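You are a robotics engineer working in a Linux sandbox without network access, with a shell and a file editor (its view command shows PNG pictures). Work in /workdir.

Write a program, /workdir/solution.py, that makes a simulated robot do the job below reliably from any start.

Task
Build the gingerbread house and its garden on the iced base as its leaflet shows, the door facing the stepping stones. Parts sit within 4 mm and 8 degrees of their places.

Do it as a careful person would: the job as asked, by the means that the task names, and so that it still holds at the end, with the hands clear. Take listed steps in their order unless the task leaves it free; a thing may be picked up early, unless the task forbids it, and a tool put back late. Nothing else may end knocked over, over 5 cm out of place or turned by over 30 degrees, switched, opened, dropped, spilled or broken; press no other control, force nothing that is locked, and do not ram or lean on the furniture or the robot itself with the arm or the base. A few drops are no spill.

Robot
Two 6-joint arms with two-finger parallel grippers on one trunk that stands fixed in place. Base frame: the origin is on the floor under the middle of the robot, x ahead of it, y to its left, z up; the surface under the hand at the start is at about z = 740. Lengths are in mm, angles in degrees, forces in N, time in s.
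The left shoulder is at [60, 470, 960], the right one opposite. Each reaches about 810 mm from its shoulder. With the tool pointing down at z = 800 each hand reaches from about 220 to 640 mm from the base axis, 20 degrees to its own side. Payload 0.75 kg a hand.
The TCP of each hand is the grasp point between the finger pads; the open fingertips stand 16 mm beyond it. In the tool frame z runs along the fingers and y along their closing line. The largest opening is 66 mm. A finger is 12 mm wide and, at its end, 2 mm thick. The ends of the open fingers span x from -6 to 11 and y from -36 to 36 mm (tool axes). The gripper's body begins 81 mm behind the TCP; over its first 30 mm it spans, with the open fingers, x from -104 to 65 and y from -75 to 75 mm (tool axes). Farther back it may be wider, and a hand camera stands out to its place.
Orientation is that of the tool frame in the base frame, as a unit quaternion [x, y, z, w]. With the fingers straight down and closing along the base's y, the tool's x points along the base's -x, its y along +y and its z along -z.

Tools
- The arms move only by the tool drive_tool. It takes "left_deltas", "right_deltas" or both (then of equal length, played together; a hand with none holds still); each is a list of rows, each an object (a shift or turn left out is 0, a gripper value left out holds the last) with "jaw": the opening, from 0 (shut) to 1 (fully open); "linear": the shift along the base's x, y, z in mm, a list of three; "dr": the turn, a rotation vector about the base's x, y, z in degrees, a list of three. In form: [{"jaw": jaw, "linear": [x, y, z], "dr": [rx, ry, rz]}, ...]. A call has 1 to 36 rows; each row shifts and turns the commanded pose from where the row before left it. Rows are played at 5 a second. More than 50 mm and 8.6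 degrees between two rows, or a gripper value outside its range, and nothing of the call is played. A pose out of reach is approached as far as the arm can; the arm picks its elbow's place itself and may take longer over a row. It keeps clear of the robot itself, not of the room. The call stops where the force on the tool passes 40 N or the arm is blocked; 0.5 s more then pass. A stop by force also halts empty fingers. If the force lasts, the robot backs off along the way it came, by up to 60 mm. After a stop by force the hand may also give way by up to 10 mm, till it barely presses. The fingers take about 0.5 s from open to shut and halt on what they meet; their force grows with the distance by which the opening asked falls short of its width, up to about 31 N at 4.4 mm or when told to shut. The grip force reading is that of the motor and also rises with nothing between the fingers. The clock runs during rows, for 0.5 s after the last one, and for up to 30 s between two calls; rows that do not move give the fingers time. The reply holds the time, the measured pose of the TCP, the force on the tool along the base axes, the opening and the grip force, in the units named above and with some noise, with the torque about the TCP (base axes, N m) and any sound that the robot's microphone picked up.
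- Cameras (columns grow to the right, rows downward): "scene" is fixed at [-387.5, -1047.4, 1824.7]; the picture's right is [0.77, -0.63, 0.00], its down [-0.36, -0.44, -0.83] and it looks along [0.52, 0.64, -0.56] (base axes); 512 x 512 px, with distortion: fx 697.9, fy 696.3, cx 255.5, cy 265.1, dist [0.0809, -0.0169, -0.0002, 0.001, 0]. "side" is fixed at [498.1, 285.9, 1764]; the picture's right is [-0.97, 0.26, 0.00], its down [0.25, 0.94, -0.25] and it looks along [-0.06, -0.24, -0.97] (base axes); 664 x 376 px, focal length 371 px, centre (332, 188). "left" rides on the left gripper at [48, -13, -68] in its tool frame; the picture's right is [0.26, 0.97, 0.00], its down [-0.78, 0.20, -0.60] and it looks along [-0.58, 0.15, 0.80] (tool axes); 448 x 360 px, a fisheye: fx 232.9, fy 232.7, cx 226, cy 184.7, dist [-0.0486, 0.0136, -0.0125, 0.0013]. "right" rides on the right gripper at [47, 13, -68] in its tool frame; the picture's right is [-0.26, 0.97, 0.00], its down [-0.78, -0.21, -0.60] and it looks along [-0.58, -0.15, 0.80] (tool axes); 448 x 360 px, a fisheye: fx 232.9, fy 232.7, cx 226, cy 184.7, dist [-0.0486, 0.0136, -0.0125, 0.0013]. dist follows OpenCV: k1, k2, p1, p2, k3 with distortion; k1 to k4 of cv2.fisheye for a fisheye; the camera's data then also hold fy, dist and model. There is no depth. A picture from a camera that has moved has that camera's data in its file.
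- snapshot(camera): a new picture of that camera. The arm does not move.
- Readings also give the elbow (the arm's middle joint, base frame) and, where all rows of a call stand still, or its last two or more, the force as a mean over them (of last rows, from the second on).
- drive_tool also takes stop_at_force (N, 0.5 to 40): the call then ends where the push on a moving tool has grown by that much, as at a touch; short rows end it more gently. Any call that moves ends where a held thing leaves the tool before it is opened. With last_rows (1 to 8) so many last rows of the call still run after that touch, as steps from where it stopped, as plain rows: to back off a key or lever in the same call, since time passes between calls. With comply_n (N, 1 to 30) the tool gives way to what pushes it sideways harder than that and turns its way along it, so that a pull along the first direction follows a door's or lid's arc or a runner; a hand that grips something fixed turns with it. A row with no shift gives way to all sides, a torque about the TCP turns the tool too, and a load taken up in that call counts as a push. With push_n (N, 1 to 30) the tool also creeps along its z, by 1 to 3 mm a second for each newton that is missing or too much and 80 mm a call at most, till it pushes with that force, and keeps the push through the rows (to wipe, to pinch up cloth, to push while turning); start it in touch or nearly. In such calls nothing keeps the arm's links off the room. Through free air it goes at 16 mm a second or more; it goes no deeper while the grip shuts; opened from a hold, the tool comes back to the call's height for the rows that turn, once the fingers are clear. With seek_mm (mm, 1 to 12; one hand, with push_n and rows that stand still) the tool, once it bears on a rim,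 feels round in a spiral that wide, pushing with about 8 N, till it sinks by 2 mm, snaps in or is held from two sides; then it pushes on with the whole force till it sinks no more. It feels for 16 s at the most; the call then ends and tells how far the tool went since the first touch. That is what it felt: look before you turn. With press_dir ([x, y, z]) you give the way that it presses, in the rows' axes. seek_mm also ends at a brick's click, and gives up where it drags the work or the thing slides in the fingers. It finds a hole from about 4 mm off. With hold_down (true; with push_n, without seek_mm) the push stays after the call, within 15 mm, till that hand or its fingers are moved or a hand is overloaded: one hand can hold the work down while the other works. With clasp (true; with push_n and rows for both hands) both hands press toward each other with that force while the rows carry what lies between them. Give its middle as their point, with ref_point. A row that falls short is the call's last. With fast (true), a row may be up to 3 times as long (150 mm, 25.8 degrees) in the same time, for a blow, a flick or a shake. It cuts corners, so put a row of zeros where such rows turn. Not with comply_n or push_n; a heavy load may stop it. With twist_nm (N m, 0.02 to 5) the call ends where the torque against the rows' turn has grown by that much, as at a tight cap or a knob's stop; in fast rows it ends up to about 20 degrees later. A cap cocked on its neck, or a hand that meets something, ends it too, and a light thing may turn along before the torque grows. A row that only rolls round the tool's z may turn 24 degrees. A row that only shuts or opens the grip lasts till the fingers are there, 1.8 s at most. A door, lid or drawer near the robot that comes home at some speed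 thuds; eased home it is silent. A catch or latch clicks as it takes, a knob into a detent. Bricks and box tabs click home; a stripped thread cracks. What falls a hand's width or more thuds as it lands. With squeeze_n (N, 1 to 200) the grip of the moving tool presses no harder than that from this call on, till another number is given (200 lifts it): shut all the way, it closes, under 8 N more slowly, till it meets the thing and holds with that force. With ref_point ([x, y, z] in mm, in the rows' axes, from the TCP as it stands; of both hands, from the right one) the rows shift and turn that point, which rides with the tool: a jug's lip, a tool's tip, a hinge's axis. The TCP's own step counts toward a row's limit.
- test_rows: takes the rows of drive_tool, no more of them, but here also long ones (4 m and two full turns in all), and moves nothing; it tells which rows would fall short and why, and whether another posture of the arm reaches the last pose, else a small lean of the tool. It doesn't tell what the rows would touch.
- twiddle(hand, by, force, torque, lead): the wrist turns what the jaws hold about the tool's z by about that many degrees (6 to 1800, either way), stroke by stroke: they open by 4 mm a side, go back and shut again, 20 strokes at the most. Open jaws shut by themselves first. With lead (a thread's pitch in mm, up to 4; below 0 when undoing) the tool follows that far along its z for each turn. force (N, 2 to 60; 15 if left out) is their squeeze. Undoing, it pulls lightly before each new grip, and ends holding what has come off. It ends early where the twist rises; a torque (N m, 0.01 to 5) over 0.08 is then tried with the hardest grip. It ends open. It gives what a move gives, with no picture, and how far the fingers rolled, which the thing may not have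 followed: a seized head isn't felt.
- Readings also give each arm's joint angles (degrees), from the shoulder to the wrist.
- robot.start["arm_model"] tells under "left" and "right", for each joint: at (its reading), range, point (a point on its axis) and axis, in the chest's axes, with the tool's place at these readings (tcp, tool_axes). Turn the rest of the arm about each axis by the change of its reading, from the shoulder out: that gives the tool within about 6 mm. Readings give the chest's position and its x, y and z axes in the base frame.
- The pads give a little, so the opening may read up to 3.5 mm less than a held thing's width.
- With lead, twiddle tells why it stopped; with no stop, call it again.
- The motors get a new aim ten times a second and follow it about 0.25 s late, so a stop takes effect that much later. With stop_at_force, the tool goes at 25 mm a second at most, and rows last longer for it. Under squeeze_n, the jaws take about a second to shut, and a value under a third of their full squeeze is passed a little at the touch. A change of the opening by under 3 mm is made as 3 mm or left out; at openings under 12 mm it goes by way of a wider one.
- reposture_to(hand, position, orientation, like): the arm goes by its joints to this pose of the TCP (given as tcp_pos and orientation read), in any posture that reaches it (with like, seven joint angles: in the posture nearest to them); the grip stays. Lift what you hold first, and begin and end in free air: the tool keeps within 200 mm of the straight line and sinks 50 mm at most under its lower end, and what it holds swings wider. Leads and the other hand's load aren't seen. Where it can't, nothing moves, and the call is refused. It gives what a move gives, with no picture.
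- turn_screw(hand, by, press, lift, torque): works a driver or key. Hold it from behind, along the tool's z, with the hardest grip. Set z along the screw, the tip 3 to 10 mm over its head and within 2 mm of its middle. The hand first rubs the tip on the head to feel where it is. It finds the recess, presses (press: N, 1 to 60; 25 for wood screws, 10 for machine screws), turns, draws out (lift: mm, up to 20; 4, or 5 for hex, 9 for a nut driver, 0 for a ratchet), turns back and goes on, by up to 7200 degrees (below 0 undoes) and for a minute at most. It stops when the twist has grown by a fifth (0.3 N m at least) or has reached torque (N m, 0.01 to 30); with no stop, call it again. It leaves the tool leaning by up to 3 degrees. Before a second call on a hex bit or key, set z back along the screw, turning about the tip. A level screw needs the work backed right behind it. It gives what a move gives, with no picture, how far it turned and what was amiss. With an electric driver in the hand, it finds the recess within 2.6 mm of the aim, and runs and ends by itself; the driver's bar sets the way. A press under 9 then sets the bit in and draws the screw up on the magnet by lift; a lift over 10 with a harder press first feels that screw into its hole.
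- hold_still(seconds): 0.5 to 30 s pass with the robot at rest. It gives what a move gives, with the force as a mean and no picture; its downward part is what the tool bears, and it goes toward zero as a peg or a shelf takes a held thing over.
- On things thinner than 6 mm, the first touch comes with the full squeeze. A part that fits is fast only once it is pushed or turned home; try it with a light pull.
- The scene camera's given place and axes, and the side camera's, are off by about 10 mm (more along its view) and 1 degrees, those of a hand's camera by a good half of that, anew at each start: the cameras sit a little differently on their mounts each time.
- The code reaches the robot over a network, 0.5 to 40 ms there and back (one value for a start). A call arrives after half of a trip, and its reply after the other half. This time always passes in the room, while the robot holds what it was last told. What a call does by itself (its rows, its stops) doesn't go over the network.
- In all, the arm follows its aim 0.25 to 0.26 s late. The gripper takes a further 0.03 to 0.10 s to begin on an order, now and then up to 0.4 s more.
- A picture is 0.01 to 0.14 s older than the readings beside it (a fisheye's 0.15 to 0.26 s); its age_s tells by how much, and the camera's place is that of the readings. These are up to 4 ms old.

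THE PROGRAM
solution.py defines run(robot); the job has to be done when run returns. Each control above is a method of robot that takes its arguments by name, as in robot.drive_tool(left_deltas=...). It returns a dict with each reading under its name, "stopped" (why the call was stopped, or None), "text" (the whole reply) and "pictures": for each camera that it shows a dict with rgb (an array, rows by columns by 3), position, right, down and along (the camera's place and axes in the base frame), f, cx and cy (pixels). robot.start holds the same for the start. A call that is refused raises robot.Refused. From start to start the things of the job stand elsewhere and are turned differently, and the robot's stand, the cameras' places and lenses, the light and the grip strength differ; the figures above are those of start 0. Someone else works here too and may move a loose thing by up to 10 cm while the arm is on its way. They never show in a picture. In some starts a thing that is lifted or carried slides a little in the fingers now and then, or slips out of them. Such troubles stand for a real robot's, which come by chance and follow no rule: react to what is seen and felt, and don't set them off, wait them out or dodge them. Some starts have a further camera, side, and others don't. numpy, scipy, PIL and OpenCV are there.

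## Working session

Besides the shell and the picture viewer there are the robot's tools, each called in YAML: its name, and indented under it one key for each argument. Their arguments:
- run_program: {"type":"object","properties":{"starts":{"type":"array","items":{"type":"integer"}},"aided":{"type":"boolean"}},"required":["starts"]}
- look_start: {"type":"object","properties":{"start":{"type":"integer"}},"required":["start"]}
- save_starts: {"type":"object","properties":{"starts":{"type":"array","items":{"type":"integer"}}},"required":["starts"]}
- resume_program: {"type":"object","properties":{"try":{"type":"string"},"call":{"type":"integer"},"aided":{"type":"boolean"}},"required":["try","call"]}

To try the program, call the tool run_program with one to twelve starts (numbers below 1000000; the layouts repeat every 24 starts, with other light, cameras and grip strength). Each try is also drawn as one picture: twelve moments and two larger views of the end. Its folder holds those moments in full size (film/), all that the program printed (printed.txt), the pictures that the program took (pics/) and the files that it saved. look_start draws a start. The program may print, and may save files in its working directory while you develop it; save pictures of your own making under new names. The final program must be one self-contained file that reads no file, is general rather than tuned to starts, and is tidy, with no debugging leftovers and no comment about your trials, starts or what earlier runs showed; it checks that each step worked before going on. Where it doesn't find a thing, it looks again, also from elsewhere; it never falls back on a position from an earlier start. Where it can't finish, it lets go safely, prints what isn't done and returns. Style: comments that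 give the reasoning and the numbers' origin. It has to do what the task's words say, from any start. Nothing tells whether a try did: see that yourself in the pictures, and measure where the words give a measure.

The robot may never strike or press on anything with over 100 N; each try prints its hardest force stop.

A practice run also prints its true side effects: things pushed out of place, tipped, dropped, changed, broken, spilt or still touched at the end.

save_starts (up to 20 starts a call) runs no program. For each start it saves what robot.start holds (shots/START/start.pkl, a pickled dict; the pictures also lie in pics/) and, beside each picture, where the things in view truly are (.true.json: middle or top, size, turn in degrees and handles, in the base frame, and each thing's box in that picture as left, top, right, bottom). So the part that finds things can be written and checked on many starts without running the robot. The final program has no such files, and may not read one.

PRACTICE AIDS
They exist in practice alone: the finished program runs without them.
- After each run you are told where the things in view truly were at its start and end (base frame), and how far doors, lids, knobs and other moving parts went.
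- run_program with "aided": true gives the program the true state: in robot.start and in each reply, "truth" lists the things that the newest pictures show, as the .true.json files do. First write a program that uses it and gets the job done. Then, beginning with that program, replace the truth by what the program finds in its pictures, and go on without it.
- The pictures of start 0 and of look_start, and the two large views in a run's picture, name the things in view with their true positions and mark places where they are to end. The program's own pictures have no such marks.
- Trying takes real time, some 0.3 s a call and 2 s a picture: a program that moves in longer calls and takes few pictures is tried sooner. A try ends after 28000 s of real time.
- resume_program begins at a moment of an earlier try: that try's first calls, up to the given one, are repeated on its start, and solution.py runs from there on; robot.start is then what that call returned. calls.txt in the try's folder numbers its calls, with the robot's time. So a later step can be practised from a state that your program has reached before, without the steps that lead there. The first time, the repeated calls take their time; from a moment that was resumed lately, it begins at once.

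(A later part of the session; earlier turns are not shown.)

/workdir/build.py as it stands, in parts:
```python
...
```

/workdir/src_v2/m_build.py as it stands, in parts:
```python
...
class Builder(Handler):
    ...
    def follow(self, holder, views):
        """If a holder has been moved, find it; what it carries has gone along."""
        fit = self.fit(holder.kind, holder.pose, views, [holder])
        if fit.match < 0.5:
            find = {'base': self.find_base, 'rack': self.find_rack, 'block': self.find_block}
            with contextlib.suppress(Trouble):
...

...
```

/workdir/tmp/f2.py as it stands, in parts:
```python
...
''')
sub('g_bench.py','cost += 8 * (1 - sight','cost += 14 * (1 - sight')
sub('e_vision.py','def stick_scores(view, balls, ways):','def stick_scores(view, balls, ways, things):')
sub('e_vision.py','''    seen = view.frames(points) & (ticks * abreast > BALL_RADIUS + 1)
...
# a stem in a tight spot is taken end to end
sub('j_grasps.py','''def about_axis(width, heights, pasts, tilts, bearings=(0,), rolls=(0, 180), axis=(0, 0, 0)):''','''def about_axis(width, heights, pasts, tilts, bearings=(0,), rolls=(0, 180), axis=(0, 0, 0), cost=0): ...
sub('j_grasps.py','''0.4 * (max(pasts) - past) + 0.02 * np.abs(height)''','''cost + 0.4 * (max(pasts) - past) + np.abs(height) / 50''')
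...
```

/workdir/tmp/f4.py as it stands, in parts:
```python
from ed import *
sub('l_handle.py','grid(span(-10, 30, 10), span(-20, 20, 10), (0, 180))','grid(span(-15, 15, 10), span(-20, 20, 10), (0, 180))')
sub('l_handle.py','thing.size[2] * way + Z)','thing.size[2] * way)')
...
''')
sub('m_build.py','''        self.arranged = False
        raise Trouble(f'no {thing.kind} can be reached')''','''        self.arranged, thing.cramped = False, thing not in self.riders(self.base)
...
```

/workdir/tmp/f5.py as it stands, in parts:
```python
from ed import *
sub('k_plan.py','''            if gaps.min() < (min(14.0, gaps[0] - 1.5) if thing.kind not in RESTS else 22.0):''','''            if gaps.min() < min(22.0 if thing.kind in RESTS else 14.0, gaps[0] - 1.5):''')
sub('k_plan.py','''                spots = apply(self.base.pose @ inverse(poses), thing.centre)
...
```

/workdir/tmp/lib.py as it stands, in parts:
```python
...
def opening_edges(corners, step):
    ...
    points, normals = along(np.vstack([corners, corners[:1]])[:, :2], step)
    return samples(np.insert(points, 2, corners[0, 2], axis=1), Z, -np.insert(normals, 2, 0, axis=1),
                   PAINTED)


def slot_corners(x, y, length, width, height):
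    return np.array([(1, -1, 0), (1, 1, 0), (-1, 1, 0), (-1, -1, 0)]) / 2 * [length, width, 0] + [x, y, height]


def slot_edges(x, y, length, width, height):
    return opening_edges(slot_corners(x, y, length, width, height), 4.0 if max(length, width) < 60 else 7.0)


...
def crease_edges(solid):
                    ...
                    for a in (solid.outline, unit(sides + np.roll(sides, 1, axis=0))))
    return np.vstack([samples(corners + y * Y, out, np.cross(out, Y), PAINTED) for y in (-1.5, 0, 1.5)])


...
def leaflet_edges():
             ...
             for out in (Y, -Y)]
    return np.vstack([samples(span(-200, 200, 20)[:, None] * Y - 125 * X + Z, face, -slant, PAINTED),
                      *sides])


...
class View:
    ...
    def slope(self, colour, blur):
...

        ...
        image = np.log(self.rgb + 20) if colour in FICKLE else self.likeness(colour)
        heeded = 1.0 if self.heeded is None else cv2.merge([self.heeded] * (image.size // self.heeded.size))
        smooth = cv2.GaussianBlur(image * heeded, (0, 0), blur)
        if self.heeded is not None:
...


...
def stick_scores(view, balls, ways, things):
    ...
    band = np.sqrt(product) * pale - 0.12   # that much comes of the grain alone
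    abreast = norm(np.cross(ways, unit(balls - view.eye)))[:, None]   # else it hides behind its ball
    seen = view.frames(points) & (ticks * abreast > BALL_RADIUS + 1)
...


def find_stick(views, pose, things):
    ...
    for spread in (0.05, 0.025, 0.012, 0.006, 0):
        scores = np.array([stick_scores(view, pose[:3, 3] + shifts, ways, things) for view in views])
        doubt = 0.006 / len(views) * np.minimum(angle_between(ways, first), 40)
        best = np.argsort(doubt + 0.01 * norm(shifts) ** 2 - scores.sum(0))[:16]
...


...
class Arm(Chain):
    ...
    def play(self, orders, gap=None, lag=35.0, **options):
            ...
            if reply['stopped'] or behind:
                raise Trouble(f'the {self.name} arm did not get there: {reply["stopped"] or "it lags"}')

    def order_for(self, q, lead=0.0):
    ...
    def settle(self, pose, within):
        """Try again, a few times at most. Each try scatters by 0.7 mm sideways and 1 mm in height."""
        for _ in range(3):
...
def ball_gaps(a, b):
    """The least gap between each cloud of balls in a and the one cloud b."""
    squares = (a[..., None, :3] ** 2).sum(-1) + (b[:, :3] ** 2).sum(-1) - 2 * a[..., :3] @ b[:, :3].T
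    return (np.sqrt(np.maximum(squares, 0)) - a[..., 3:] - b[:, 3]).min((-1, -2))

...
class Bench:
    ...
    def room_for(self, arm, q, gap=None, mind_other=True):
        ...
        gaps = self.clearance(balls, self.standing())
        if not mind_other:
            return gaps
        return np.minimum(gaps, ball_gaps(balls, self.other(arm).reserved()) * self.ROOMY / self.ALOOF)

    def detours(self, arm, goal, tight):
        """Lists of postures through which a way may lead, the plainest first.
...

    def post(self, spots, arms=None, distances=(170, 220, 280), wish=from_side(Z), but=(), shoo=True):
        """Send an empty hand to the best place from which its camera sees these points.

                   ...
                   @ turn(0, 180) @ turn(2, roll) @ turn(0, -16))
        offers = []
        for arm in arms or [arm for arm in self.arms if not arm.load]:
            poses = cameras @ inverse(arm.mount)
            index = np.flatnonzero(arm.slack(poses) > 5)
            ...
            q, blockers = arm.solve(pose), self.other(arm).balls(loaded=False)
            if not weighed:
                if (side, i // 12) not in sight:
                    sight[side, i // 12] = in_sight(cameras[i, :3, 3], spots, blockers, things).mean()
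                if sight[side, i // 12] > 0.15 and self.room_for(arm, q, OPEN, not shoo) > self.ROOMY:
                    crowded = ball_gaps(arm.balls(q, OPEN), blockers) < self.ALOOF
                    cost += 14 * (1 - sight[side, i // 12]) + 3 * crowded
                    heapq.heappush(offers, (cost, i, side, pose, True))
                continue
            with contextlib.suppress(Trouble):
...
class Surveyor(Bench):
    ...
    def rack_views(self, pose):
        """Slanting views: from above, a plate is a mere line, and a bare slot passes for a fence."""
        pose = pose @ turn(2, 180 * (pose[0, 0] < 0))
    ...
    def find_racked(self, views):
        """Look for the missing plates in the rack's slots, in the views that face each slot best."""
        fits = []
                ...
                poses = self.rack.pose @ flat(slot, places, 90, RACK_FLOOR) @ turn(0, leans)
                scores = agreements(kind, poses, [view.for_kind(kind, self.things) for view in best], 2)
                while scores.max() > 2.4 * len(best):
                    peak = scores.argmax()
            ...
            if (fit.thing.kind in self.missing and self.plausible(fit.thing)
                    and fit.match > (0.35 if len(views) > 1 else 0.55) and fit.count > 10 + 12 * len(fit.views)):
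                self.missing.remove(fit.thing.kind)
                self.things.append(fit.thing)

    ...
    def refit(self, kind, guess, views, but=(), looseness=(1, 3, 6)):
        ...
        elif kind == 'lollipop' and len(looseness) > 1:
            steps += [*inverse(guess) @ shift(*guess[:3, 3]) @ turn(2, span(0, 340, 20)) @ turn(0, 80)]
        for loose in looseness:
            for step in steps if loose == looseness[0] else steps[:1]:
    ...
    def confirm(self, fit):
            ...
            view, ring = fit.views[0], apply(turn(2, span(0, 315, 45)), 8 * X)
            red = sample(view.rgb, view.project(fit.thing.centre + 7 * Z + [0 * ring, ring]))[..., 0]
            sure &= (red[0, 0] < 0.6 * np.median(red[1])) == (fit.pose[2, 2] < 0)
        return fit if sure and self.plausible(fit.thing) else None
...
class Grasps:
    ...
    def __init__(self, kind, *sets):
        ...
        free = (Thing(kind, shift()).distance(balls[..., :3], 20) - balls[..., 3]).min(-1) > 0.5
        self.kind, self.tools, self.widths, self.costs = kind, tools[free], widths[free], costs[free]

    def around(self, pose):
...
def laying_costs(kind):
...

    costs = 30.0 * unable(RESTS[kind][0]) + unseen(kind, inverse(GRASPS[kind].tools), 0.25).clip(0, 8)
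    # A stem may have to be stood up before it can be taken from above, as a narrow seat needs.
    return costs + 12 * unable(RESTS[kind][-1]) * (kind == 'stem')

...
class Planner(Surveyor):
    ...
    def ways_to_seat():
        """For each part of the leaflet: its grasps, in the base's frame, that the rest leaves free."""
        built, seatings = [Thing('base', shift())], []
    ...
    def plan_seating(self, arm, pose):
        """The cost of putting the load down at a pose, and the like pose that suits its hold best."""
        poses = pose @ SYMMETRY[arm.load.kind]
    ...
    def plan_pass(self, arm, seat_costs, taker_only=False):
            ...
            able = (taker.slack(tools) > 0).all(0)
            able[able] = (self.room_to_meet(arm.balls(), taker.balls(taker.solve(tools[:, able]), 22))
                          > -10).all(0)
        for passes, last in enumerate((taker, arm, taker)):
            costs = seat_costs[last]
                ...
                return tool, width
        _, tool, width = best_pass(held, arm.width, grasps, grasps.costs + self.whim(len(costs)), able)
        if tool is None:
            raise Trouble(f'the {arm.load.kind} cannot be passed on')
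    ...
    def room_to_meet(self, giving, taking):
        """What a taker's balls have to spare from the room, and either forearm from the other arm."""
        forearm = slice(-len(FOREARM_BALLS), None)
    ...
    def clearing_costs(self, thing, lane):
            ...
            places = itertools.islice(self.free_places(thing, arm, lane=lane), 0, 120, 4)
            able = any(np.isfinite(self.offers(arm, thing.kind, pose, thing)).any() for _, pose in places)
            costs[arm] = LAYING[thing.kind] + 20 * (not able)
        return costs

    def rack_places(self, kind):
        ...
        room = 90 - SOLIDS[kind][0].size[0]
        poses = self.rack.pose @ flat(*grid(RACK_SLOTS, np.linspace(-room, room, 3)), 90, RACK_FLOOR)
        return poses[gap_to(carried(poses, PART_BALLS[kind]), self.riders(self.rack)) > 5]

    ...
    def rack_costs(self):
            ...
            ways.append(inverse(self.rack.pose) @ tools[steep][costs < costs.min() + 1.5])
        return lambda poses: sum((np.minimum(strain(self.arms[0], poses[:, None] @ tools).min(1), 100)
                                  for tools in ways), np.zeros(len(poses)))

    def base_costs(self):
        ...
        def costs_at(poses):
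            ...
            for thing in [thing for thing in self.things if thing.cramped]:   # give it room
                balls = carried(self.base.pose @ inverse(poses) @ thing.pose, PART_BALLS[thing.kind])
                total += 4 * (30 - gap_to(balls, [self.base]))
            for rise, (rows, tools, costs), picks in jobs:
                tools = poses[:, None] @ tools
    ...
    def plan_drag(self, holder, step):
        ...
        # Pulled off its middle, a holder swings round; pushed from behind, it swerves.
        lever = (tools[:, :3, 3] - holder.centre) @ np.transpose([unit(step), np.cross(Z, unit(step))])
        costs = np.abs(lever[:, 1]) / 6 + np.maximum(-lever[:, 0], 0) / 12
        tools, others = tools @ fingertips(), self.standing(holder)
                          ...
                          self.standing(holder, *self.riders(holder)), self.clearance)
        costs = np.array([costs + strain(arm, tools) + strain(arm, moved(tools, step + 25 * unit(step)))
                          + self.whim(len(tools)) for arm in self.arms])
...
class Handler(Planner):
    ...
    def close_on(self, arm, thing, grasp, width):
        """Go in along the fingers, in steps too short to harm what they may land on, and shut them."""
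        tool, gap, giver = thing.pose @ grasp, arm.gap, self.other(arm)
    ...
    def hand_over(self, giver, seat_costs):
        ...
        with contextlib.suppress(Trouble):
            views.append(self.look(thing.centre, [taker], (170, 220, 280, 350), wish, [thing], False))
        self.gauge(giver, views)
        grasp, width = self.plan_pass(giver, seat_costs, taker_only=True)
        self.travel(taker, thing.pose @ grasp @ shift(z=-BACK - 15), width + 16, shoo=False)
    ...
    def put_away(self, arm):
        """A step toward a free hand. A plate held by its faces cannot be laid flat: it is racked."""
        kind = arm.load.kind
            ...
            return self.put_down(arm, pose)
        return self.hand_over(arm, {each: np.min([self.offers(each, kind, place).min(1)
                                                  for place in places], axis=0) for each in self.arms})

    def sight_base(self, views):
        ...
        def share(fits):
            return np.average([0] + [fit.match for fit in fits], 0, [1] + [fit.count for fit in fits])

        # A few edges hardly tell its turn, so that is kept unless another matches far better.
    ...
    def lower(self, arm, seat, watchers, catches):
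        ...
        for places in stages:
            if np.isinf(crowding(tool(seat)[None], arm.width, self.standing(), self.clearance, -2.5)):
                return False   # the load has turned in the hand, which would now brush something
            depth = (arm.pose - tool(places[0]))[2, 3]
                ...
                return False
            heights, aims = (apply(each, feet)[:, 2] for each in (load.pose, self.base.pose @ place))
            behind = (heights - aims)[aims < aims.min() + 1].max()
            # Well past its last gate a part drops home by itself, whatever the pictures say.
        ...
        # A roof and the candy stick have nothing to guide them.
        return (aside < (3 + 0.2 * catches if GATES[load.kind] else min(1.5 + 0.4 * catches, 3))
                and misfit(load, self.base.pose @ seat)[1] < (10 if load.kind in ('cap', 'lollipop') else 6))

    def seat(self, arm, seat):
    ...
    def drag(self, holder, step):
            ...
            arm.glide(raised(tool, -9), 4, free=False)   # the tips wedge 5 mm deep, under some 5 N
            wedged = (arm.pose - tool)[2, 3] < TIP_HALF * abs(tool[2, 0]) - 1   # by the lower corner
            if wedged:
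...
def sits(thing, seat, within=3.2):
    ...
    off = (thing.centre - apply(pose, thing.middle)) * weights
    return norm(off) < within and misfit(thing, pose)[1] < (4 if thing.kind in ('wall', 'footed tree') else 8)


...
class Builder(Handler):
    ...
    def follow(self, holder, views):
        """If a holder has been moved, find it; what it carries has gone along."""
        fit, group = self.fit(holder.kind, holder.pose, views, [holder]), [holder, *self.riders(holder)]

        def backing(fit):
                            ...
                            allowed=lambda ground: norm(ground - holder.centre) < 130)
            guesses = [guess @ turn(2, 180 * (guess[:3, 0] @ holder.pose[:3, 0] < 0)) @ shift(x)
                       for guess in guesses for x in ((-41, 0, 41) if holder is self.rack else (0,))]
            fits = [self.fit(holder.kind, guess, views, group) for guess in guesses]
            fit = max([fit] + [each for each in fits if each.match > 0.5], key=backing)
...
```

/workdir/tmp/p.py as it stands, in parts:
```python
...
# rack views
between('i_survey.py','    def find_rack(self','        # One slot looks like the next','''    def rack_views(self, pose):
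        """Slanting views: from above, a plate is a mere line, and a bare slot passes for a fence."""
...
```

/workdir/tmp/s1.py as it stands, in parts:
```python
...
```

```bash
cd /workdir; cp -r src src_v10pre; cd tmp; python3 - <<'E'
from ed import *
D='d_edges.py'
sub(D,'''    return samples(np.insert(points, 2, corners[0, 2], axis=1), Z, -np.insert(normals, 2, 0, axis=1),
                   PAINTED)


def slot_corners(x, y, length, width, height):
    return np.array([(1, -1, 0), (1, 1, 0), (-1, 1, 0), (-1, -1, 0)]) / 2 * [length, width, 0] + [x, y, height]


def slot_edges(x, y, length, width, height):
    return opening_edges(slot_corners(x, y, length, width, height), 4.0 if max(length, width) < 60 else 7.0)
''','''    return samples(np.insert(points, 2, corners[0, 2], axis=1), Z,
                   -np.insert(normals, 2, 0, axis=1), PAINTED)


def slot_edges(x, y, length, width, height):
    corners = np.array([(1, -1, 0), (1, 1, 0), (-1, 1, 0), (-1, -1, 0)]) / 2 * [length, width, 0]
    return opening_edges(corners + [x, y, height], 4.0 if max(length, width) < 60 else 7.0)
''')
sub(D,'''np.cross(out, Y), PAINTED) for y in (-1.5, 0, 1.5)])''','''np.cross(out, Y), PAINTED)
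                      for y in (-1.5, 0, 1.5)])''')
sub(D,'''    return np.vstack([samples(span(-200, 200, 20)[:, None] * Y - 125 * X + Z, face, -slant, PAINTED),
                      *sides])
''','''    foot = samples(span(-200, 200, 20)[:, None] * Y - 125 * X + Z, face, -slant, PAINTED)
    return np.vstack([foot, *sides])
''')
E_='e_vision.py'
sub(E_,'''        heeded = 1.0 if self.heeded is None else cv2.merge([self.heeded] * (image.size // self.heeded.size))
''','''        channels = np.atleast_3d(image).shape[2]
        heeded = 1.0 if self.heeded is None else cv2.merge([self.heeded] * channels)
''')
sub(E_,"[:, None]   # else it hides behind its ball","[:, None]   # else its ball hides it")
sub(E_,'''        scores = np.array([stick_scores(view, pose[:3, 3] + shifts, ways, things) for view in views])
''','''        balls = pose[:3, 3] + shifts
        scores = np.array([stick_scores(view, balls, ways, things) for view in views])
''')
F='f_arm.py'
sub(F,'''                raise Trouble(f'the {self.name} arm did not get there: {reply["stopped"] or "it lags"}')
''','''                raise Trouble(f'the {self.name} arm is held up: {reply["stopped"] or "it lags"}')
''')
sub(F,'"""Try again, a few times at most. Each try scatters by 0.7 mm sideways and 1 mm in height."""','"""Try again, a few times at most. A move scatters by 0.7 mm sideways and 1 mm in height."""')
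G='g_bench.py'
sub(G,'''    squares = (a[..., None, :3] ** 2).sum(-1) + (b[:, :3] ** 2).sum(-1) - 2 * a[..., :3] @ b[:, :3].T
''','''    p, q = a[..., :3], b[:, :3]
    squares = (p ** 2).sum(-1, keepdims=True) + (q ** 2).sum(-1) - 2 * p @ q.T
''')
sub(G,'''        if not mind_other:
            return gaps
        return np.minimum(gaps, ball_gaps(balls, self.other(arm).reserved()) * self.ROOMY / self.ALOOF)
''','''        if not mind_other:
            return gaps
        between = ball_gaps(balls, self.other(arm).reserved())
        return np.minimum(gaps, between * self.ROOMY / self.ALOOF)
''')
sub(G,'''wish=from_side(Z), but=(), shoo=True):''','''wish=from_side(Z), but=(),
             shoo=True):''')
sub(G,'''            if not weighed:
                if (side, i // 12) not in sight:
                    sight[side, i // 12] = in_sight(cameras[i, :3, 3], spots, blockers, things).mean()
                if sight[side, i // 12] > 0.15 and self.room_for(arm, q, OPEN, not shoo) > self.ROOMY:
                    crowded = ball_gaps(arm.balls(q, OPEN), blockers) < self.ALOOF
                    cost += 14 * (1 - sight[side, i // 12]) + 3 * crowded
''','''            if not weighed:
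                eye = side, i // 12   # twelve rolls share one place
                if eye not in sight:
                    sight[eye] = in_sight(cameras[i, :3, 3], spots, blockers, things).mean()
                if sight[eye] > 0.15 and self.room_for(arm, q, OPEN, not shoo) > self.ROOMY:
                    crowded = ball_gaps(arm.balls(q, OPEN), blockers) < self.ALOOF
                    cost += 14 * (1 - sight[eye]) + 3 * crowded
''')
I='i_survey.py'
sub(I,'"""Slanting views: from above, a plate is a mere line, and a bare slot passes for a fence."""','"""Slanting views: from above, a plate is a mere line and a slot passes for a fence."""')
sub(I,'''"""Look for the missing plates in the rack's slots, in the views that face each slot best."""''','''"""Look for the missing plates in the rack, in the views that face each slot best."""''')
sub(I,'''                scores = agreements(kind, poses, [view.for_kind(kind, self.things) for view in best], 2)
''','''                sights = [view.for_kind(kind, self.things) for view in best]
                scores = agreements(kind, poses, sights, 2)
''')
sub(I,'''                    and fit.match > (0.35 if len(views) > 1 else 0.55) and fit.count > 10 + 12 * len(fit.views)):
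''','''                    and fit.match > (0.35 if len(views) > 1 else 0.55)
                    and fit.count > 10 + 12 * len(fit.views)):
''')
sub(I,'''            steps += [*inverse(guess) @ shift(*guess[:3, 3]) @ turn(2, span(0, 340, 20)) @ turn(0, 80)]
''','''            rolled = shift(*guess[:3, 3]) @ turn(2, span(0, 340, 20)) @ turn(0, 80)
            steps += [*inverse(guess) @ rolled]
''')
sub(I,'''            red = sample(view.rgb, view.project(fit.thing.centre + 7 * Z + [0 * ring, ring]))[..., 0]
''','''            pixels = view.project(fit.thing.centre + 7 * Z + [0 * ring, ring])
            red = sample(view.rgb, pixels)[..., 0]
''')
sub('j_grasps.py','''        self.kind, self.tools, self.widths, self.costs = kind, tools[free], widths[free], costs[free]
''','''        self.kind = kind
        self.tools, self.widths, self.costs = tools[free], widths[free], costs[free]
''')
K='k_plan.py'
sub(K,'''    costs = 30.0 * unable(RESTS[kind][0]) + unseen(kind, inverse(GRASPS[kind].tools), 0.25).clip(0, 8)
''','''    costs = 30.0 * unable(RESTS[kind][0])
    costs += unseen(kind, inverse(GRASPS[kind].tools), 0.25).clip(0, 8)
''')
sub(K,'''"""For each part of the leaflet: its grasps, in the base's frame, that the rest leaves free."""''','''"""For each part of the leaflet: the grasps, in the base's frame, that are free by then."""''')
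sub(K,'''"""The cost of putting the load down at a pose, and the like pose that suits its hold best."""''','''"""The cost of putting the load down at a pose, and the like pose that suits its hold."""''')
sub(K,'''            able[able] = (self.room_to_meet(arm.balls(), taker.balls(taker.solve(tools[:, able]), 22))
                          > -10).all(0)
''','''            taking = taker.balls(taker.solve(tools[:, able]), 22)
            able[able] = (self.room_to_meet(arm.balls(), taking) > -10).all(0)
''')
sub(K,'''        _, tool, width = best_pass(held, arm.width, grasps, grasps.costs + self.whim(len(costs)), able)
''','''        costs = grasps.costs + self.whim(len(costs))   # any other hold may open up a way
        _, tool, width = best_pass(held, arm.width, grasps, costs, able)
''')
sub(K,'''"""What a taker's balls have to spare from the room, and either forearm from the other arm."""''','''"""What a taker has to spare from the room, and either forearm from the other arm."""''')
sub(K,'''            offers = []
            for extra, pose in itertools.islice(self.free_places(arm.load, arm, takers, lane), 1500):
''','''            offers, places = [], self.free_places(arm.load, arm, takers, lane)
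            for extra, pose in itertools.islice(places, 1500):
''')
sub(K,'''pose, thing)).any() for _, pose in places)
''','''pose, thing)).any()
                       for _, pose in places)
''')
sub(K,'''        poses = self.rack.pose @ flat(*grid(RACK_SLOTS, np.linspace(-room, room, 3)), 90, RACK_FLOOR)
''','''        poses = self.rack.pose @ flat(*grid(RACK_SLOTS, (-room, 0, room)), 90, RACK_FLOOR)
''')
sub(K,'''        return lambda poses: sum((np.minimum(strain(self.arms[0], poses[:, None] @ tools).min(1), 100)
''','''        return lambda poses: sum((strain(self.arms[0], poses[:, None] @ tools).min(1).clip(0, 100)
''')
sub(K,'''                balls = carried(self.base.pose @ inverse(poses) @ thing.pose, PART_BALLS[thing.kind])
                total += 4 * (30 - gap_to(balls, [self.base]))
''','''                beside = self.base.pose @ inverse(poses) @ thing.pose
                total += 4 * (30 - gap_to(carried(beside, PART_BALLS[thing.kind]), [self.base]))
''')
sub(K,'''        lever = (tools[:, :3, 3] - holder.centre) @ np.transpose([unit(step), np.cross(Z, unit(step))])
''','''        way = unit(step)
        lever = (tools[:, :3, 3] - holder.centre) @ np.transpose([way, np.cross(Z, way)])
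''')
sub(K,"strain(arm, moved(tools, step + 25 * unit(step)))","strain(arm, moved(tools, step + 25 * way))")
L='l_handle.py'
sub(L,'"""Go in along the fingers, in steps too short to harm what they may land on, and shut them."""','"""Go in along the fingers, in steps too short to harm what they may land on; then shut."""')
sub(L,'''            views.append(self.look(thing.centre, [taker], (170, 220, 280, 350), wish, [thing], False))
''','''            views.append(self.look(thing.centre, [taker], (170, 220, 280, 350), wish, [thing],
                                   shoo=False))
''')
sub(L,'"""A step toward a free hand. A plate held by its faces cannot be laid flat: it is racked."""','"""A step toward a free hand. A plate held by its faces cannot lie flat: it is racked."""')
sub(L,'''        return self.hand_over(arm, {each: np.min([self.offers(each, kind, place).min(1)
                                                  for place in places], axis=0) for each in self.arms})
''','''        costs = {each: np.min([self.offers(each, kind, place) for place in places], axis=(0, 2))
                 for each in self.arms}
        return self.hand_over(arm, costs)
''')
sub(L,'''            return np.average([0] + [fit.match for fit in fits], 0, [1] + [fit.count for fit in fits])
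''','''            return sum(fit.match * fit.count for fit in fits) / (1 + sum(fit.count for fit in fits))
''')
sub(L,'''            if np.isinf(crowding(tool(seat)[None], arm.width, self.standing(), self.clearance, -2.5)):
''','''            cost = crowding(tool(seat)[None], arm.width, self.standing(), self.clearance, -2.5)
            if np.isinf(cost):
''')
sub(L,'''            heights, aims = (apply(each, feet)[:, 2] for each in (load.pose, self.base.pose @ place))
''','''            heights, aims = apply(np.array([load.pose, self.base.pose @ place]), feet)[..., 2]
''')
sub(L,'''        return (aside < (3 + 0.2 * catches if GATES[load.kind] else min(1.5 + 0.4 * catches, 3))
                and misfit(load, self.base.pose @ seat)[1] < (10 if load.kind in ('cap', 'lollipop') else 6))
''','''        farthest = 3 + 0.2 * catches if GATES[load.kind] else min(1.5 + 0.4 * catches, 3)
        angle = misfit(load, self.base.pose @ seat)[1]
        return aside < farthest and angle < (10 if load.kind in ('cap', 'lollipop') else 6)
''')
sub(L,"- 1   # by the lower corner","- 1   # by its low corner")
M='m_build.py'
sub(M,'''    return norm(off) < within and misfit(thing, pose)[1] < (4 if thing.kind in ('wall', 'footed tree') else 8)
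''','''    angle = misfit(thing, pose)[1]
    return norm(off) < within and angle < (4 if thing.kind in ('wall', 'footed tree') else 8)
''')
sub(M,'''        fit, group = self.fit(holder.kind, holder.pose, views, [holder]), [holder, *self.riders(holder)]
''','''        fit = self.fit(holder.kind, holder.pose, views, [holder])
        group = [holder, *self.riders(holder)]
''')
sub(M,'''            guesses = [guess @ turn(2, 180 * (guess[:3, 0] @ holder.pose[:3, 0] < 0)) @ shift(x)
                       for guess in guesses for x in ((-41, 0, 41) if holder is self.rack else (0,))]
''','''            slips = (-41, 0, 41) if holder is self.rack else (0,)   # one slot looks like the next
            guesses = [guess @ turn(2, 180 * (guess[:3, 0] @ holder.pose[:3, 0] < 0)) @ shift(x)
                       for guess in guesses for x in slips]
''')
E
cd ..; grep -n slot_corners src/* tmp/e16.py tmp/sv.py; awk 'length>100{print FILENAME":"FNR":"$0}' src/*.py; python3 build.py; python3 -m pyflakes tmp/lib.py 2>&1 | head; grep -n -i -E "trial|earlier run|start [0-9]|debug|TODO" tmp/lib.py | grep -v "todo()" | head; cd tmp; timeout 250 python3 fake2.py 7 | cut -c1-400; python3 r3.py 038_start163
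```

```text
python3.13: No module named pyflakes
1378:                trial = self.solve(moves)[1]
1379:                if trial.cost < result.cost - 15:
1380:                    result, self.moves = trial, moves
1964:    def todo(self):
7 rack [-100.    0.] base [-180.   20.] wall:L>L1 wall:L>L1 wind:L>L0 door:L>L2 roof:R>R2 roof:R>R1 cand:R>R2 foot:L>L1 foot:L>L7 poin:L~~>L2 poin:L~>R6 stem:R>R3 loll:R>R1 loll:R>R2 cap:R>R2 fenc:L~>R3 fenc:L~>R4 fenc:L~>R2 rack [100.   0.] | 1109 s sim, 65 cpu
038_start163 81 
```

```bash
cd /workdir; rm -rf src_v10pre; cp -r src src_v10; python3 build.py tmp/dbg.py tmp/e16.py tmp/s1.py; python3 -c "import ast;ast.parse(open('solution.py').read())"; df -h /workdir | tail -1
```

```text
/dev/vda        252G  8.7G   73G  11% /
```

run_program:
  starts: [165,166,167,168,169,170,171,172,173]
  aided: true

```text
start 165: the program ran to its end; ended at 1952 s after 1382 calls; force stops 0; side effects: none; picture: runs/039_start165/film.png
truly, at the start (base frame, mm): iced base middle [538.0, 41.0, 749.0], turned -88.0 degrees; side wall middle [524.0, 330.0, 775.0], turned -101.0 degrees; footed tree half middle [452.0, 390.0, 779.0], turned -101.0 degrees; pointed tree half middle [435.0, 302.0, 782.0], turned -101.0 degrees; side wall middle [564.0, 322.0, 775.0], turned -101.0 degrees; footed tree half middle [475.0, 294.0, 779.0], turned -101.0 degrees; pointed tree half middle [493.0, 382.0, 782.0], turned -101.0 degrees; door gable middle [645.0, 306.0, 791.0], turned -101.0 degrees; window gable middle [605.0, 314.0, 791.0], turned -101.0 degrees; chocolate fence middle [416.0, 418.0, 764.0], turned -101.0 degrees; chocolate fence middle [403.0, 354.0, 764.0], turned -101.0 degrees; chocolate fence middle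 [391.0, 289.0, 764.0], turned -101.0 degrees; lollipop middle [592.0, -307.0, 747.0], turned -123.0 degrees; roof panel middle [586.0, -182.0, 755.0], turned -1.0 degrees; lollipop middle [385.0, -70.0, 747.0], turned -176.0 degrees; roof panel middle [711.0, -262.0, 755.0], turned -153.0 degrees
truly, at the end (base frame, mm): iced base middle [335.0, 37.0, 749.0], turned -91.0 degrees; side wall middle [364.0, 114.0, 779.0], turned 179.0 degrees; footed tree half middle [391.0, -54.0, 782.0], turned 89.0 degrees; pointed tree half middle [316.0, -52.0, 795.0], turned 179.0 degrees; side wall middle [362.0, 30.0, 779.0], turned -1.0 degrees; footed tree half middle [315.0, -52.0, 782.0], turned 89.0 degrees; pointed tree half middle [390.0, -55.0, 795.0], turned 179.0 degrees; door gable middle [322.0, 73.0, 803.0], turned 89.0 degrees; window gable middle [404.0, 71.0, 803.0], turned -91.0 degrees; chocolate fence middle [252.0, -54.0, 768.0], turned 89.0 degrees; chocolate fence middle [254.0, 8.0, 768.0], turned -91.0 degrees; chocolate fence middle [255.0, 134.0, 768.0], turned 88.0 degrees; lollipop middle [281.0, 37.0, 776.0], turned 150.0 degrees; roof panel middle [362.0, 35.0, 832.0], turned -91.0 degrees; lollipop middle [285.0, 125.0, 776.0], turned 156.0 degrees; roof panel middle [364.0, 109.0, 832.0], turned 89.0 degrees
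The house and its garden are built.

start 166: the program ran to its end; ended at 1864 s after 1297 calls; force stops 0; side effects: none; picture: runs/039_start166/film.png
truly, at the start (base frame, mm): iced base middle [539.0, 89.0, 749.0], turned -86.0 degrees; side wall middle [510.0, 388.0, 775.0], turned -84.0 degrees; footed tree half middle [424.0, 423.0, 779.0], turned -84.0 degrees; pointed tree half middle [434.0, 334.0, 782.0], turned -84.0 degrees; side wall middle [551.0, 392.0, 775.0], turned -84.0 degrees; footed tree half middle [474.0, 339.0, 779.0], turned -84.0 degrees; pointed tree half middle [464.0, 428.0, 782.0], turned -84.0 degrees; door gable middle [632.0, 402.0, 791.0], turned -84.0 degrees; window gable middle [592.0, 397.0, 791.0], turned -84.0 degrees; chocolate fence middle [380.0, 440.0, 764.0], turned -84.0 degrees; chocolate fence middle [388.0, 374.0, 764.0], turned -84.0 degrees; chocolate fence middle [395.0, 308.0, 764.0], turned -84.0 degrees; lollipop middle [351.0, 58.0, 747.0], turned 127.0 degrees; roof panel middle [569.0, -147.0, 755.0], turned 8.0 degrees; lollipop middle [344.0, -17.0, 747.0], turned -28.0 degrees; roof panel middle [749.0, -218.0, 755.0], turned 23.0 degrees
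truly, at the end (base frame, mm): iced base middle [345.0, 87.0, 749.0], turned -90.0 degrees; side wall middle [372.0, 164.0, 779.0], turned -180.0 degrees; footed tree half middle [327.0, -4.0, 782.0], turned -89.0 degrees; pointed tree half middle [327.0, -5.0, 795.0], turned 1.0 degrees; side wall middle [372.0, 79.0, 779.0], turned 0.0 degrees; footed tree half middle [402.0, -3.0, 782.0], turned -90.0 degrees; pointed tree half middle [402.0, -3.0, 795.0], turned 180.0 degrees; door gable middle [332.0, 121.0, 803.0], turned 90.0 degrees; window gable middle [413.0, 121.0, 803.0], turned 90.0 degrees; chocolate fence middle [264.0, -5.0, 768.0], turned -90.0 degrees; chocolate fence middle [264.0, 57.0, 768.0], turned -90.0 degrees; chocolate fence middle [263.0, 181.0, 768.0], turned 90.0 degrees; lollipop middle [293.0, 172.0, 776.0], turned -8.0 degrees; roof panel middle [373.0, 84.0, 832.0], turned -90.0 degrees; lollipop middle [291.0, 85.0, 776.0], turned 112.0 degrees; roof panel middle [372.0, 158.0, 832.0], turned 90.0 degrees
The house and its garden are built.

start 167: the program ran to its end; ended at 2120 s after 1446 calls; force stops 0; side effects: none; picture: runs/039_start167/film.png
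truly, at the start (base frame, mm): iced base middle [563.0, -21.0, 749.0], turned -92.0 degrees; side wall middle [494.0, 272.0, 775.0], turned -89.0 degrees; footed tree half middle [412.0, 316.0, 779.0], turned -89.0 degrees; pointed tree half middle [413.0, 226.0, 782.0], turned -89.0 degrees; side wall middle [535.0, 273.0, 775.0], turned -89.0 degrees; footed tree half middle [454.0, 227.0, 779.0], turned -89.0 degrees; pointed tree half middle [453.0, 317.0, 782.0], turned -89.0 degrees; door gable middle [617.0, 274.0, 791.0], turned -89.0 degrees; window gable middle [576.0, 274.0, 791.0], turned -89.0 degrees; chocolate fence middle [370.0, 336.0, 764.0], turned -89.0 degrees; chocolate fence middle [371.0, 270.0, 764.0], turned -89.0 degrees; chocolate fence middle [373.0, 204.0, 764.0], turned -89.0 degrees; lollipop middle [341.0, -261.0, 747.0], turned 160.0 degrees; roof panel middle [313.0, -36.0, 755.0], turned 11.0 degrees; lollipop middle [404.0, 59.0, 747.0], turned 170.0 degrees; roof panel middle [661.0, -279.0, 755.0], turned -13.0 degrees
truly, at the end (base frame, mm): iced base middle [322.0, 17.0, 749.0], turned -103.0 degrees; side wall middle [366.0, 85.0, 779.0], turned 167.0 degrees; footed tree half middle [285.0, -67.0, 782.0], turned -103.0 degrees; pointed tree half middle [286.0, -69.0, 795.0], turned -11.0 degrees; side wall middle [348.0, 4.0, 779.0], turned -13.0 degrees; footed tree half middle [358.0, -83.0, 782.0], turned -104.0 degrees; pointed tree half middle [358.0, -84.0, 795.0], turned 167.0 degrees; door gable middle [318.0, 53.0, 803.0], turned -103.0 degrees; window gable middle [397.0, 35.0, 803.0], turned -103.0 degrees; chocolate fence middle [223.0, -55.0, 768.0], turned 77.0 degrees; chocolate fence middle [237.0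, 6.0, 768.0], turned -103.0 degrees; chocolate fence middle [264.0, 128.0, 768.0], turned 77.0 degrees; lollipop middle [270.0, 27.0, 776.0], turned 129.0 degrees; roof panel middle [347.0, 8.0, 832.0], turned -103.0 degrees; lollipop middle [291.0, 113.0, 776.0], turned 16.0 degrees; roof panel middle [368.0, 80.0, 832.0], turned 77.0 degrees
The house and its garden are built.

start 168: the program ran to its end; ended at 1878 s after 1262 calls; force stops 0; side effects: none; picture: runs/039_start168/film.png
truly, at the start (base frame, mm): iced base middle [505.0, 56.0, 749.0], turned 179.0 degrees; side wall middle [463.0, 319.0, 775.0], turned -86.0 degrees; footed tree half middle [378.0, 357.0, 779.0], turned -86.0 degrees; pointed tree half middle [385.0, 268.0, 782.0], turned -86.0 degrees; side wall middle [504.0, 322.0, 775.0], turned -86.0 degrees; footed tree half middle [426.0, 271.0, 779.0], turned -86.0 degrees; pointed tree half middle [419.0, 361.0, 782.0], turned -86.0 degrees; door gable middle [586.0, 329.0, 791.0], turned -86.0 degrees; window gable middle [545.0, 325.0, 791.0], turned -86.0 degrees; chocolate fence middle [336.0, 375.0, 764.0], turned -86.0 degrees; chocolate fence middle [341.0, 309.0, 764.0], turned -86.0 degrees; chocolate fence middle [346.0, 244.0, 764.0], turned -86.0 degrees; lollipop middle [394.0, -201.0, 776.0], turned -178.0 degrees; roof panel middle [557.0, -132.0, 755.0], turned -6.0 degrees; lollipop middle [552.0, -277.0, 747.0], turned 61.0 degrees; roof panel middle [700.0, -283.0, 755.0], turned -146.0 degrees
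truly, at the end (base frame, mm): iced base middle [369.0, 73.0, 749.0], turned -179.0 degrees; side wall middle [447.0, 47.0, 779.0], turned -89.0 degrees; footed tree half middle [279.0, 88.0, 782.0], turned 1.0 degrees; pointed tree half middle [280.0, 87.0, 795.0], turned 91.0 degrees; side wall middle [363.0, 45.0, 779.0], turned -89.0 degrees; footed tree half middle [280.0, 13.0, 782.0], turned 1.0 degrees; pointed tree half middle [279.0, 13.0, 795.0], turned 91.0 degrees; door gable middle [404.0, 87.0, 803.0], turned 1.0 degrees; window gable middle [406.0, 6.0, 803.0], turned 1.0 degrees; chocolate fence middle [335.0, 375.0, 764.0], turned -86.0 degrees; chocolate fence middle [340.0, 309.0, 764.0], turned -86.0 degrees; chocolate fence middle [346.0, 244.0, 764.0], turned -86.0 degrees; lollipop middle [237.0, -232.0, 747.0], turned -31.0 degrees; roof panel middle [368.0, 48.0, 832.0], turned -179.0 degrees; lollipop middle [552.0, -277.0, 747.0], turned 61.0 degrees; roof panel middle [442.0, 49.0, 832.0], turned 1.0 degrees
Looking again: the lollipop was missed.
Looking again: the lollipop was missed.
Looking again: the lollipop was missed.
Looking again: the lollipop was missed.

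start 169: the program ran to its end; ended at 1983 s after 1367 calls; force stops 0; side effects: none; picture: runs/039_start169/film.png
truly, at the start (base frame, mm): iced base middle [556.0, 67.0, 749.0], turned 174.0 degrees; side wall middle [495.0, 310.0, 775.0], turned -91.0 degrees; footed tree half middle [413.0, 356.0, 779.0], turned -91.0 degrees; pointed tree half middle [412.0, 266.0, 782.0], turned -91.0 degrees; side wall middle [536.0, 310.0, 775.0], turned -91.0 degrees; footed tree half middle [453.0, 265.0, 779.0], turned -91.0 degrees; pointed tree half middle [454.0, 355.0, 782.0], turned -91.0 degrees; door gable middle [618.0, 309.0, 791.0], turned -91.0 degrees; window gable middle [577.0, 309.0, 791.0], turned -91.0 degrees; chocolate fence middle [372.0, 377.0, 764.0], turned -91.0 degrees; chocolate fence middle [372.0, 311.0, 764.0], turned -91.0 degrees; chocolate fence middle [371.0, 245.0, 764.0], turned -91.0 degrees; lollipop middle [375.0, -121.0, 747.0], turned 175.0 degrees; roof panel middle [223.0, -213.0, 755.0], turned -25.0 degrees; lollipop middle [308.0, -15.0, 747.0], turned 91.0 degrees; roof panel middle [768.0, -276.0, 755.0], turned -113.0 degrees
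truly, at the end (base frame, mm): iced base middle [361.0, 75.0, 749.0], turned -180.0 degrees; side wall middle [437.0, 47.0, 779.0], turned -90.0 degrees; footed tree half middle [271.0, 92.0, 782.0], turned -180.0 degrees; pointed tree half middle [271.0, 91.0, 795.0], turned 91.0 degrees; side wall middle [353.0, 47.0, 779.0], turned -90.0 degrees; footed tree half middle [271.0, 17.0, 782.0], turned -180.0 degrees; pointed tree half middle [272.0, 16.0, 795.0], turned 90.0 degrees; door gable middle [394.0, 87.0, 803.0], turned 0.0 degrees; window gable middle [395.0, 6.0, 803.0], turned 0.0 degrees; chocolate fence middle [374.0, 378.0, 764.0], turned -91.0 degrees; chocolate fence middle [373.0, 312.0, 764.0], turned -91.0 degrees; chocolate fence middle [372.0, 246.0, 764.0], turned -91.0 degrees; lollipop middle [375.0, -121.0, 747.0], turned 175.0 degrees; roof panel middle [358.0, 45.0, 832.0], turned -180.0 degrees; lollipop middle [280.0, -89.0, 747.0], turned 97.0 degrees; roof panel middle [432.0, 49.0, 832.0], turned 0.0 degrees
Looking again: the stem is no longer where it was.
Looking again: the stem was missed.
Looking again: the stem was missed.
Looking again: the stem was missed.
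Looking again: the stem was missed.

start 170: the program ran to its end; ended at 2193 s after 1562 calls; force stops 0; side effects: none; picture: runs/039_start170/film.png
truly, at the start (base frame, mm): iced base middle [472.0, 41.0, 749.0], turned 86.0 degrees; side wall middle [464.0, 318.0, 775.0], turned -89.0 degrees; footed tree half middle [382.0, 362.0, 779.0], turned -89.0 degrees; pointed tree half middle [383.0, 272.0, 782.0], turned -89.0 degrees; side wall middle [505.0, 319.0, 775.0], turned -89.0 degrees; footed tree half middle [424.0, 273.0, 779.0], turned -89.0 degrees; pointed tree half middle [423.0, 363.0, 782.0], turned -89.0 degrees; door gable middle [587.0, 320.0, 791.0], turned -89.0 degrees; window gable middle [546.0, 319.0, 791.0], turned -89.0 degrees; chocolate fence middle [340.0, 382.0, 764.0], turned -89.0 degrees; chocolate fence middle [341.0, 316.0, 764.0], turned -89.0 degrees; chocolate fence middle [342.0, 250.0, 764.0], turned -89.0 degrees; lollipop middle [747.0, -249.0, 747.0], turned -103.0 degrees; roof panel middle [555.0, -223.0, 755.0], turned -10.0 degrees; lollipop middle [632.0, -54.0, 747.0], turned -4.0 degrees; roof panel middle [658.0, -200.0, 755.0], turned 0.0 degrees
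truly, at the end (base frame, mm): iced base middle [339.0, 24.0, 749.0], turned 90.0 degrees; side wall middle [312.0, -54.0, 779.0], turned -180.0 degrees; footed tree half middle [281.0, 113.0, 782.0], turned 89.0 degrees; pointed tree half middle [356.0, 115.0, 795.0], turned 3.0 degrees; side wall middle [312.0, 30.0, 779.0], turned 0.0 degrees; footed tree half middle [356.0, 114.0, 782.0], turned -89.0 degrees; pointed tree half middle [282.0, 113.0, 795.0], turned 0.0 degrees; door gable middle [351.0, -12.0, 803.0], turned -90.0 degrees; window gable middle [271.0, -12.0, 803.0], turned -90.0 degrees; chocolate fence middle [422.0, -70.0, 768.0], turned 90.0 degrees; chocolate fence middle [420.0, 116.0, 768.0], turned -89.0 degrees; chocolate fence middle [420.0, 55.0, 768.0], turned 90.0 degrees; lollipop middle [391.0, 28.0, 776.0], turned -96.0 degrees; roof panel middle [314.0, 25.0, 832.0], turned 90.0 degrees; lollipop middle [393.0, -59.0, 776.0], turned 158.0 degrees; roof panel middle [312.0, -49.0, 832.0], turned -90.0 degrees
The house and its garden are built.

start 171: the program ran to its end; ended at 1894 s after 1303 calls; force stops 0; side effects: none; picture: runs/039_start171/film.png
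truly, at the start (base frame, mm): iced base middle [449.0, 77.0, 749.0], turned 180.0 degrees; side wall middle [467.0, 318.0, 775.0], turned -89.0 degrees; footed tree half middle [384.0, 361.0, 779.0], turned -89.0 degrees; pointed tree half middle [386.0, 271.0, 782.0], turned -89.0 degrees; side wall middle [508.0, 319.0, 775.0], turned -89.0 degrees; footed tree half middle [427.0, 272.0, 779.0], turned -89.0 degrees; pointed tree half middle [425.0, 362.0, 782.0], turned -89.0 degrees; door gable middle [590.0, 321.0, 791.0], turned -89.0 degrees; window gable middle [549.0, 320.0, 791.0], turned -89.0 degrees; chocolate fence middle [342.0, 381.0, 764.0], turned -89.0 degrees; chocolate fence middle [344.0, 315.0, 764.0], turned -89.0 degrees; chocolate fence middle [345.0, 249.0, 764.0], turned -89.0 degrees; lollipop middle [361.0, -136.0, 747.0], turned 164.0 degrees; roof panel middle [554.0, -166.0, 755.0], turned 14.0 degrees; lollipop middle [281.0, -287.0, 747.0], turned 37.0 degrees; roof panel middle [731.0, -183.0, 755.0], turned -8.0 degrees
truly, at the end (base frame, mm): iced base middle [347.0, 56.0, 749.0], turned -178.0 degrees; side wall middle [426.0, 31.0, 779.0], turned -88.0 degrees; footed tree half middle [257.0, 71.0, 782.0], turned -178.0 degrees; pointed tree half middle [257.0, 70.0, 795.0], turned -88.0 degrees; side wall middle [342.0, 28.0, 779.0], turned -88.0 degrees; footed tree half middle [259.0, -3.0, 782.0], turned -179.0 degrees; pointed tree half middle [260.0, -2.0, 795.0], turned 90.0 degrees; door gable middle [383.0, 70.0, 803.0], turned -178.0 degrees; window gable middle [384.0, -11.0, 803.0], turned 2.0 degrees; chocolate fence middle [253.0, 134.0, 768.0], turned 2.0 degrees; chocolate fence middle [316.0, 136.0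, 768.0], turned 2.0 degrees; chocolate fence middle [440.0, 139.0, 768.0], turned 2.0 degrees; lollipop middle [342.0, 109.0, 776.0], turned -28.0 degrees; roof panel middle [347.0, 27.0, 832.0], turned -179.0 degrees; lollipop middle [431.0, 113.0, 776.0], turned 2.0 degrees; roof panel middle [421.0, 32.0, 832.0], turned 1.0 degrees
The house and its garden are built.

start 172: the program ran to its end; ended at 2093 s after 1459 calls; force stops 0; side effects: none; picture: runs/039_start172/film.png
truly, at the start (base frame, mm): iced base middle [506.0, 42.0, 749.0], turned 92.0 degrees; side wall middle [536.0, 318.0, 775.0], turned -81.0 degrees; footed tree half middle [449.0, 350.0, 779.0], turned -81.0 degrees; pointed tree half middle [462.0, 261.0, 782.0], turned -81.0 degrees; side wall middle [577.0, 324.0, 775.0], turned -81.0 degrees; footed tree half middle [503.0, 267.0, 779.0], turned -81.0 degrees; pointed tree half middle [489.0, 356.0, 782.0], turned -81.0 degrees; door gable middle [658.0, 336.0, 791.0], turned -81.0 degrees; window gable middle [617.0, 330.0, 791.0], turned -81.0 degrees; chocolate fence middle [405.0, 364.0, 764.0], turned -81.0 degrees; chocolate fence middle [415.0, 299.0, 764.0], turned -81.0 degrees; chocolate fence middle [425.0, 234.0, 764.0], turned -81.0 degrees; lollipop middle [324.0, -1.0, 747.0], turned 147.0 degrees; roof panel middle [547.0, -183.0, 755.0], turned -24.0 degrees; lollipop middle [680.0, -104.0, 747.0], turned -105.0 degrees; roof panel middle [658.0, -200.0, 755.0], turned 0.0 degrees
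truly, at the end (base frame, mm): iced base middle [336.0, 41.0, 749.0], turned 94.0 degrees; side wall middle [313.0, -37.0, 779.0], turned 4.0 degrees; footed tree half middle [274.0, 127.0, 782.0], turned -86.0 degrees; pointed tree half middle [347.0, 131.0, 795.0], turned -176.0 degrees; side wall middle [307.0, 47.0, 779.0], turned 4.0 degrees; footed tree half middle [348.0, 132.0, 782.0], turned -86.0 degrees; pointed tree half middle [274.0, 126.0, 795.0], turned 4.0 degrees; door gable middle [350.0, 8.0, 803.0], turned -86.0 degrees; window gable middle [270.0, 3.0, 803.0], turned -86.0 degrees; chocolate fence middle [423.0, -48.0, 768.0], turned 94.0 degrees; chocolate fence middle [411.0, 137.0, 768.0], turned -86.0 degrees; chocolate fence middle [415.0, 76.0, 768.0], turned -86.0 degrees; lollipop middle [392.0, -38.0, 776.0], turned -19.0 degrees; roof panel middle [306.0, 42.0, 832.0], turned 94.0 degrees; lollipop middle [387.0, 44.0, 776.0], turned -93.0 degrees; roof panel middle [312.0, -31.0, 832.0], turned -86.0 degrees
The house and its garden are built.

start 173: the program ran to its end; ended at 1885 s after 1322 calls; force stops 0; side effects: none; picture: runs/039_start173/film.png
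truly, at the start (base frame, mm): iced base middle [544.0, 73.0, 749.0], turned -89.0 degrees; side wall middle [486.0, 367.0, 775.0], turned -90.0 degrees; footed tree half middle [403.0, 411.0, 779.0], turned -90.0 degrees; pointed tree half middle [404.0, 321.0, 782.0], turned -90.0 degrees; side wall middle [527.0, 367.0, 775.0], turned -90.0 degrees; footed tree half middle [445.0, 322.0, 779.0], turned -90.0 degrees; pointed tree half middle [444.0, 412.0, 782.0], turned -90.0 degrees; door gable middle [609.0, 368.0, 791.0], turned -90.0 degrees; window gable middle [568.0, 368.0, 791.0], turned -90.0 degrees; chocolate fence middle [362.0, 432.0, 764.0], turned -90.0 degrees; chocolate fence middle [363.0, 366.0, 764.0], turned -90.0 degrees; chocolate fence middle [363.0, 300.0, 764.0], turned -90.0 degrees; lollipop middle [368.0, 126.0, 747.0], turned 61.0 degrees; roof panel middle [553.0, -154.0, 755.0], turned 2.0 degrees; lollipop middle [402.0, 184.0, 747.0], turned -169.0 degrees; roof panel middle [675.0, -192.0, 755.0], turned 6.0 degrees
truly, at the end (base frame, mm): iced base middle [328.0, 89.0, 749.0], turned -93.0 degrees; side wall middle [360.0, 164.0, 779.0], turned 177.0 degrees; footed tree half middle [306.0, -1.0, 782.0], turned 87.0 degrees; pointed tree half middle [306.0, -1.0, 795.0], turned 177.0 degrees; side wall middle [356.0, 81.0, 779.0], turned -3.0 degrees; footed tree half middle [381.0, -4.0, 782.0], turned 87.0 degrees; pointed tree half middle [381.0, -5.0, 795.0], turned 177.0 degrees; door gable middle [317.0, 124.0, 803.0], turned 87.0 degrees; window gable middle [398.0, 120.0, 803.0], turned 87.0 degrees; chocolate fence middle [242.0, 0.0, 768.0], turned -93.0 degrees; chocolate fence middle [246.0, 63.0, 768.0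], turned -93.0 degrees; chocolate fence middle [252.0, 188.0, 768.0], turned 87.0 degrees; lollipop middle [275.0, 87.0, 776.0], turned 87.0 degrees; roof panel middle [356.0, 85.0, 832.0], turned -93.0 degrees; lollipop middle [282.0, 175.0, 776.0], turned -3.0 degrees; roof panel middle [359.0, 159.0, 832.0], turned 87.0 degrees
The house and its garden are built.
```

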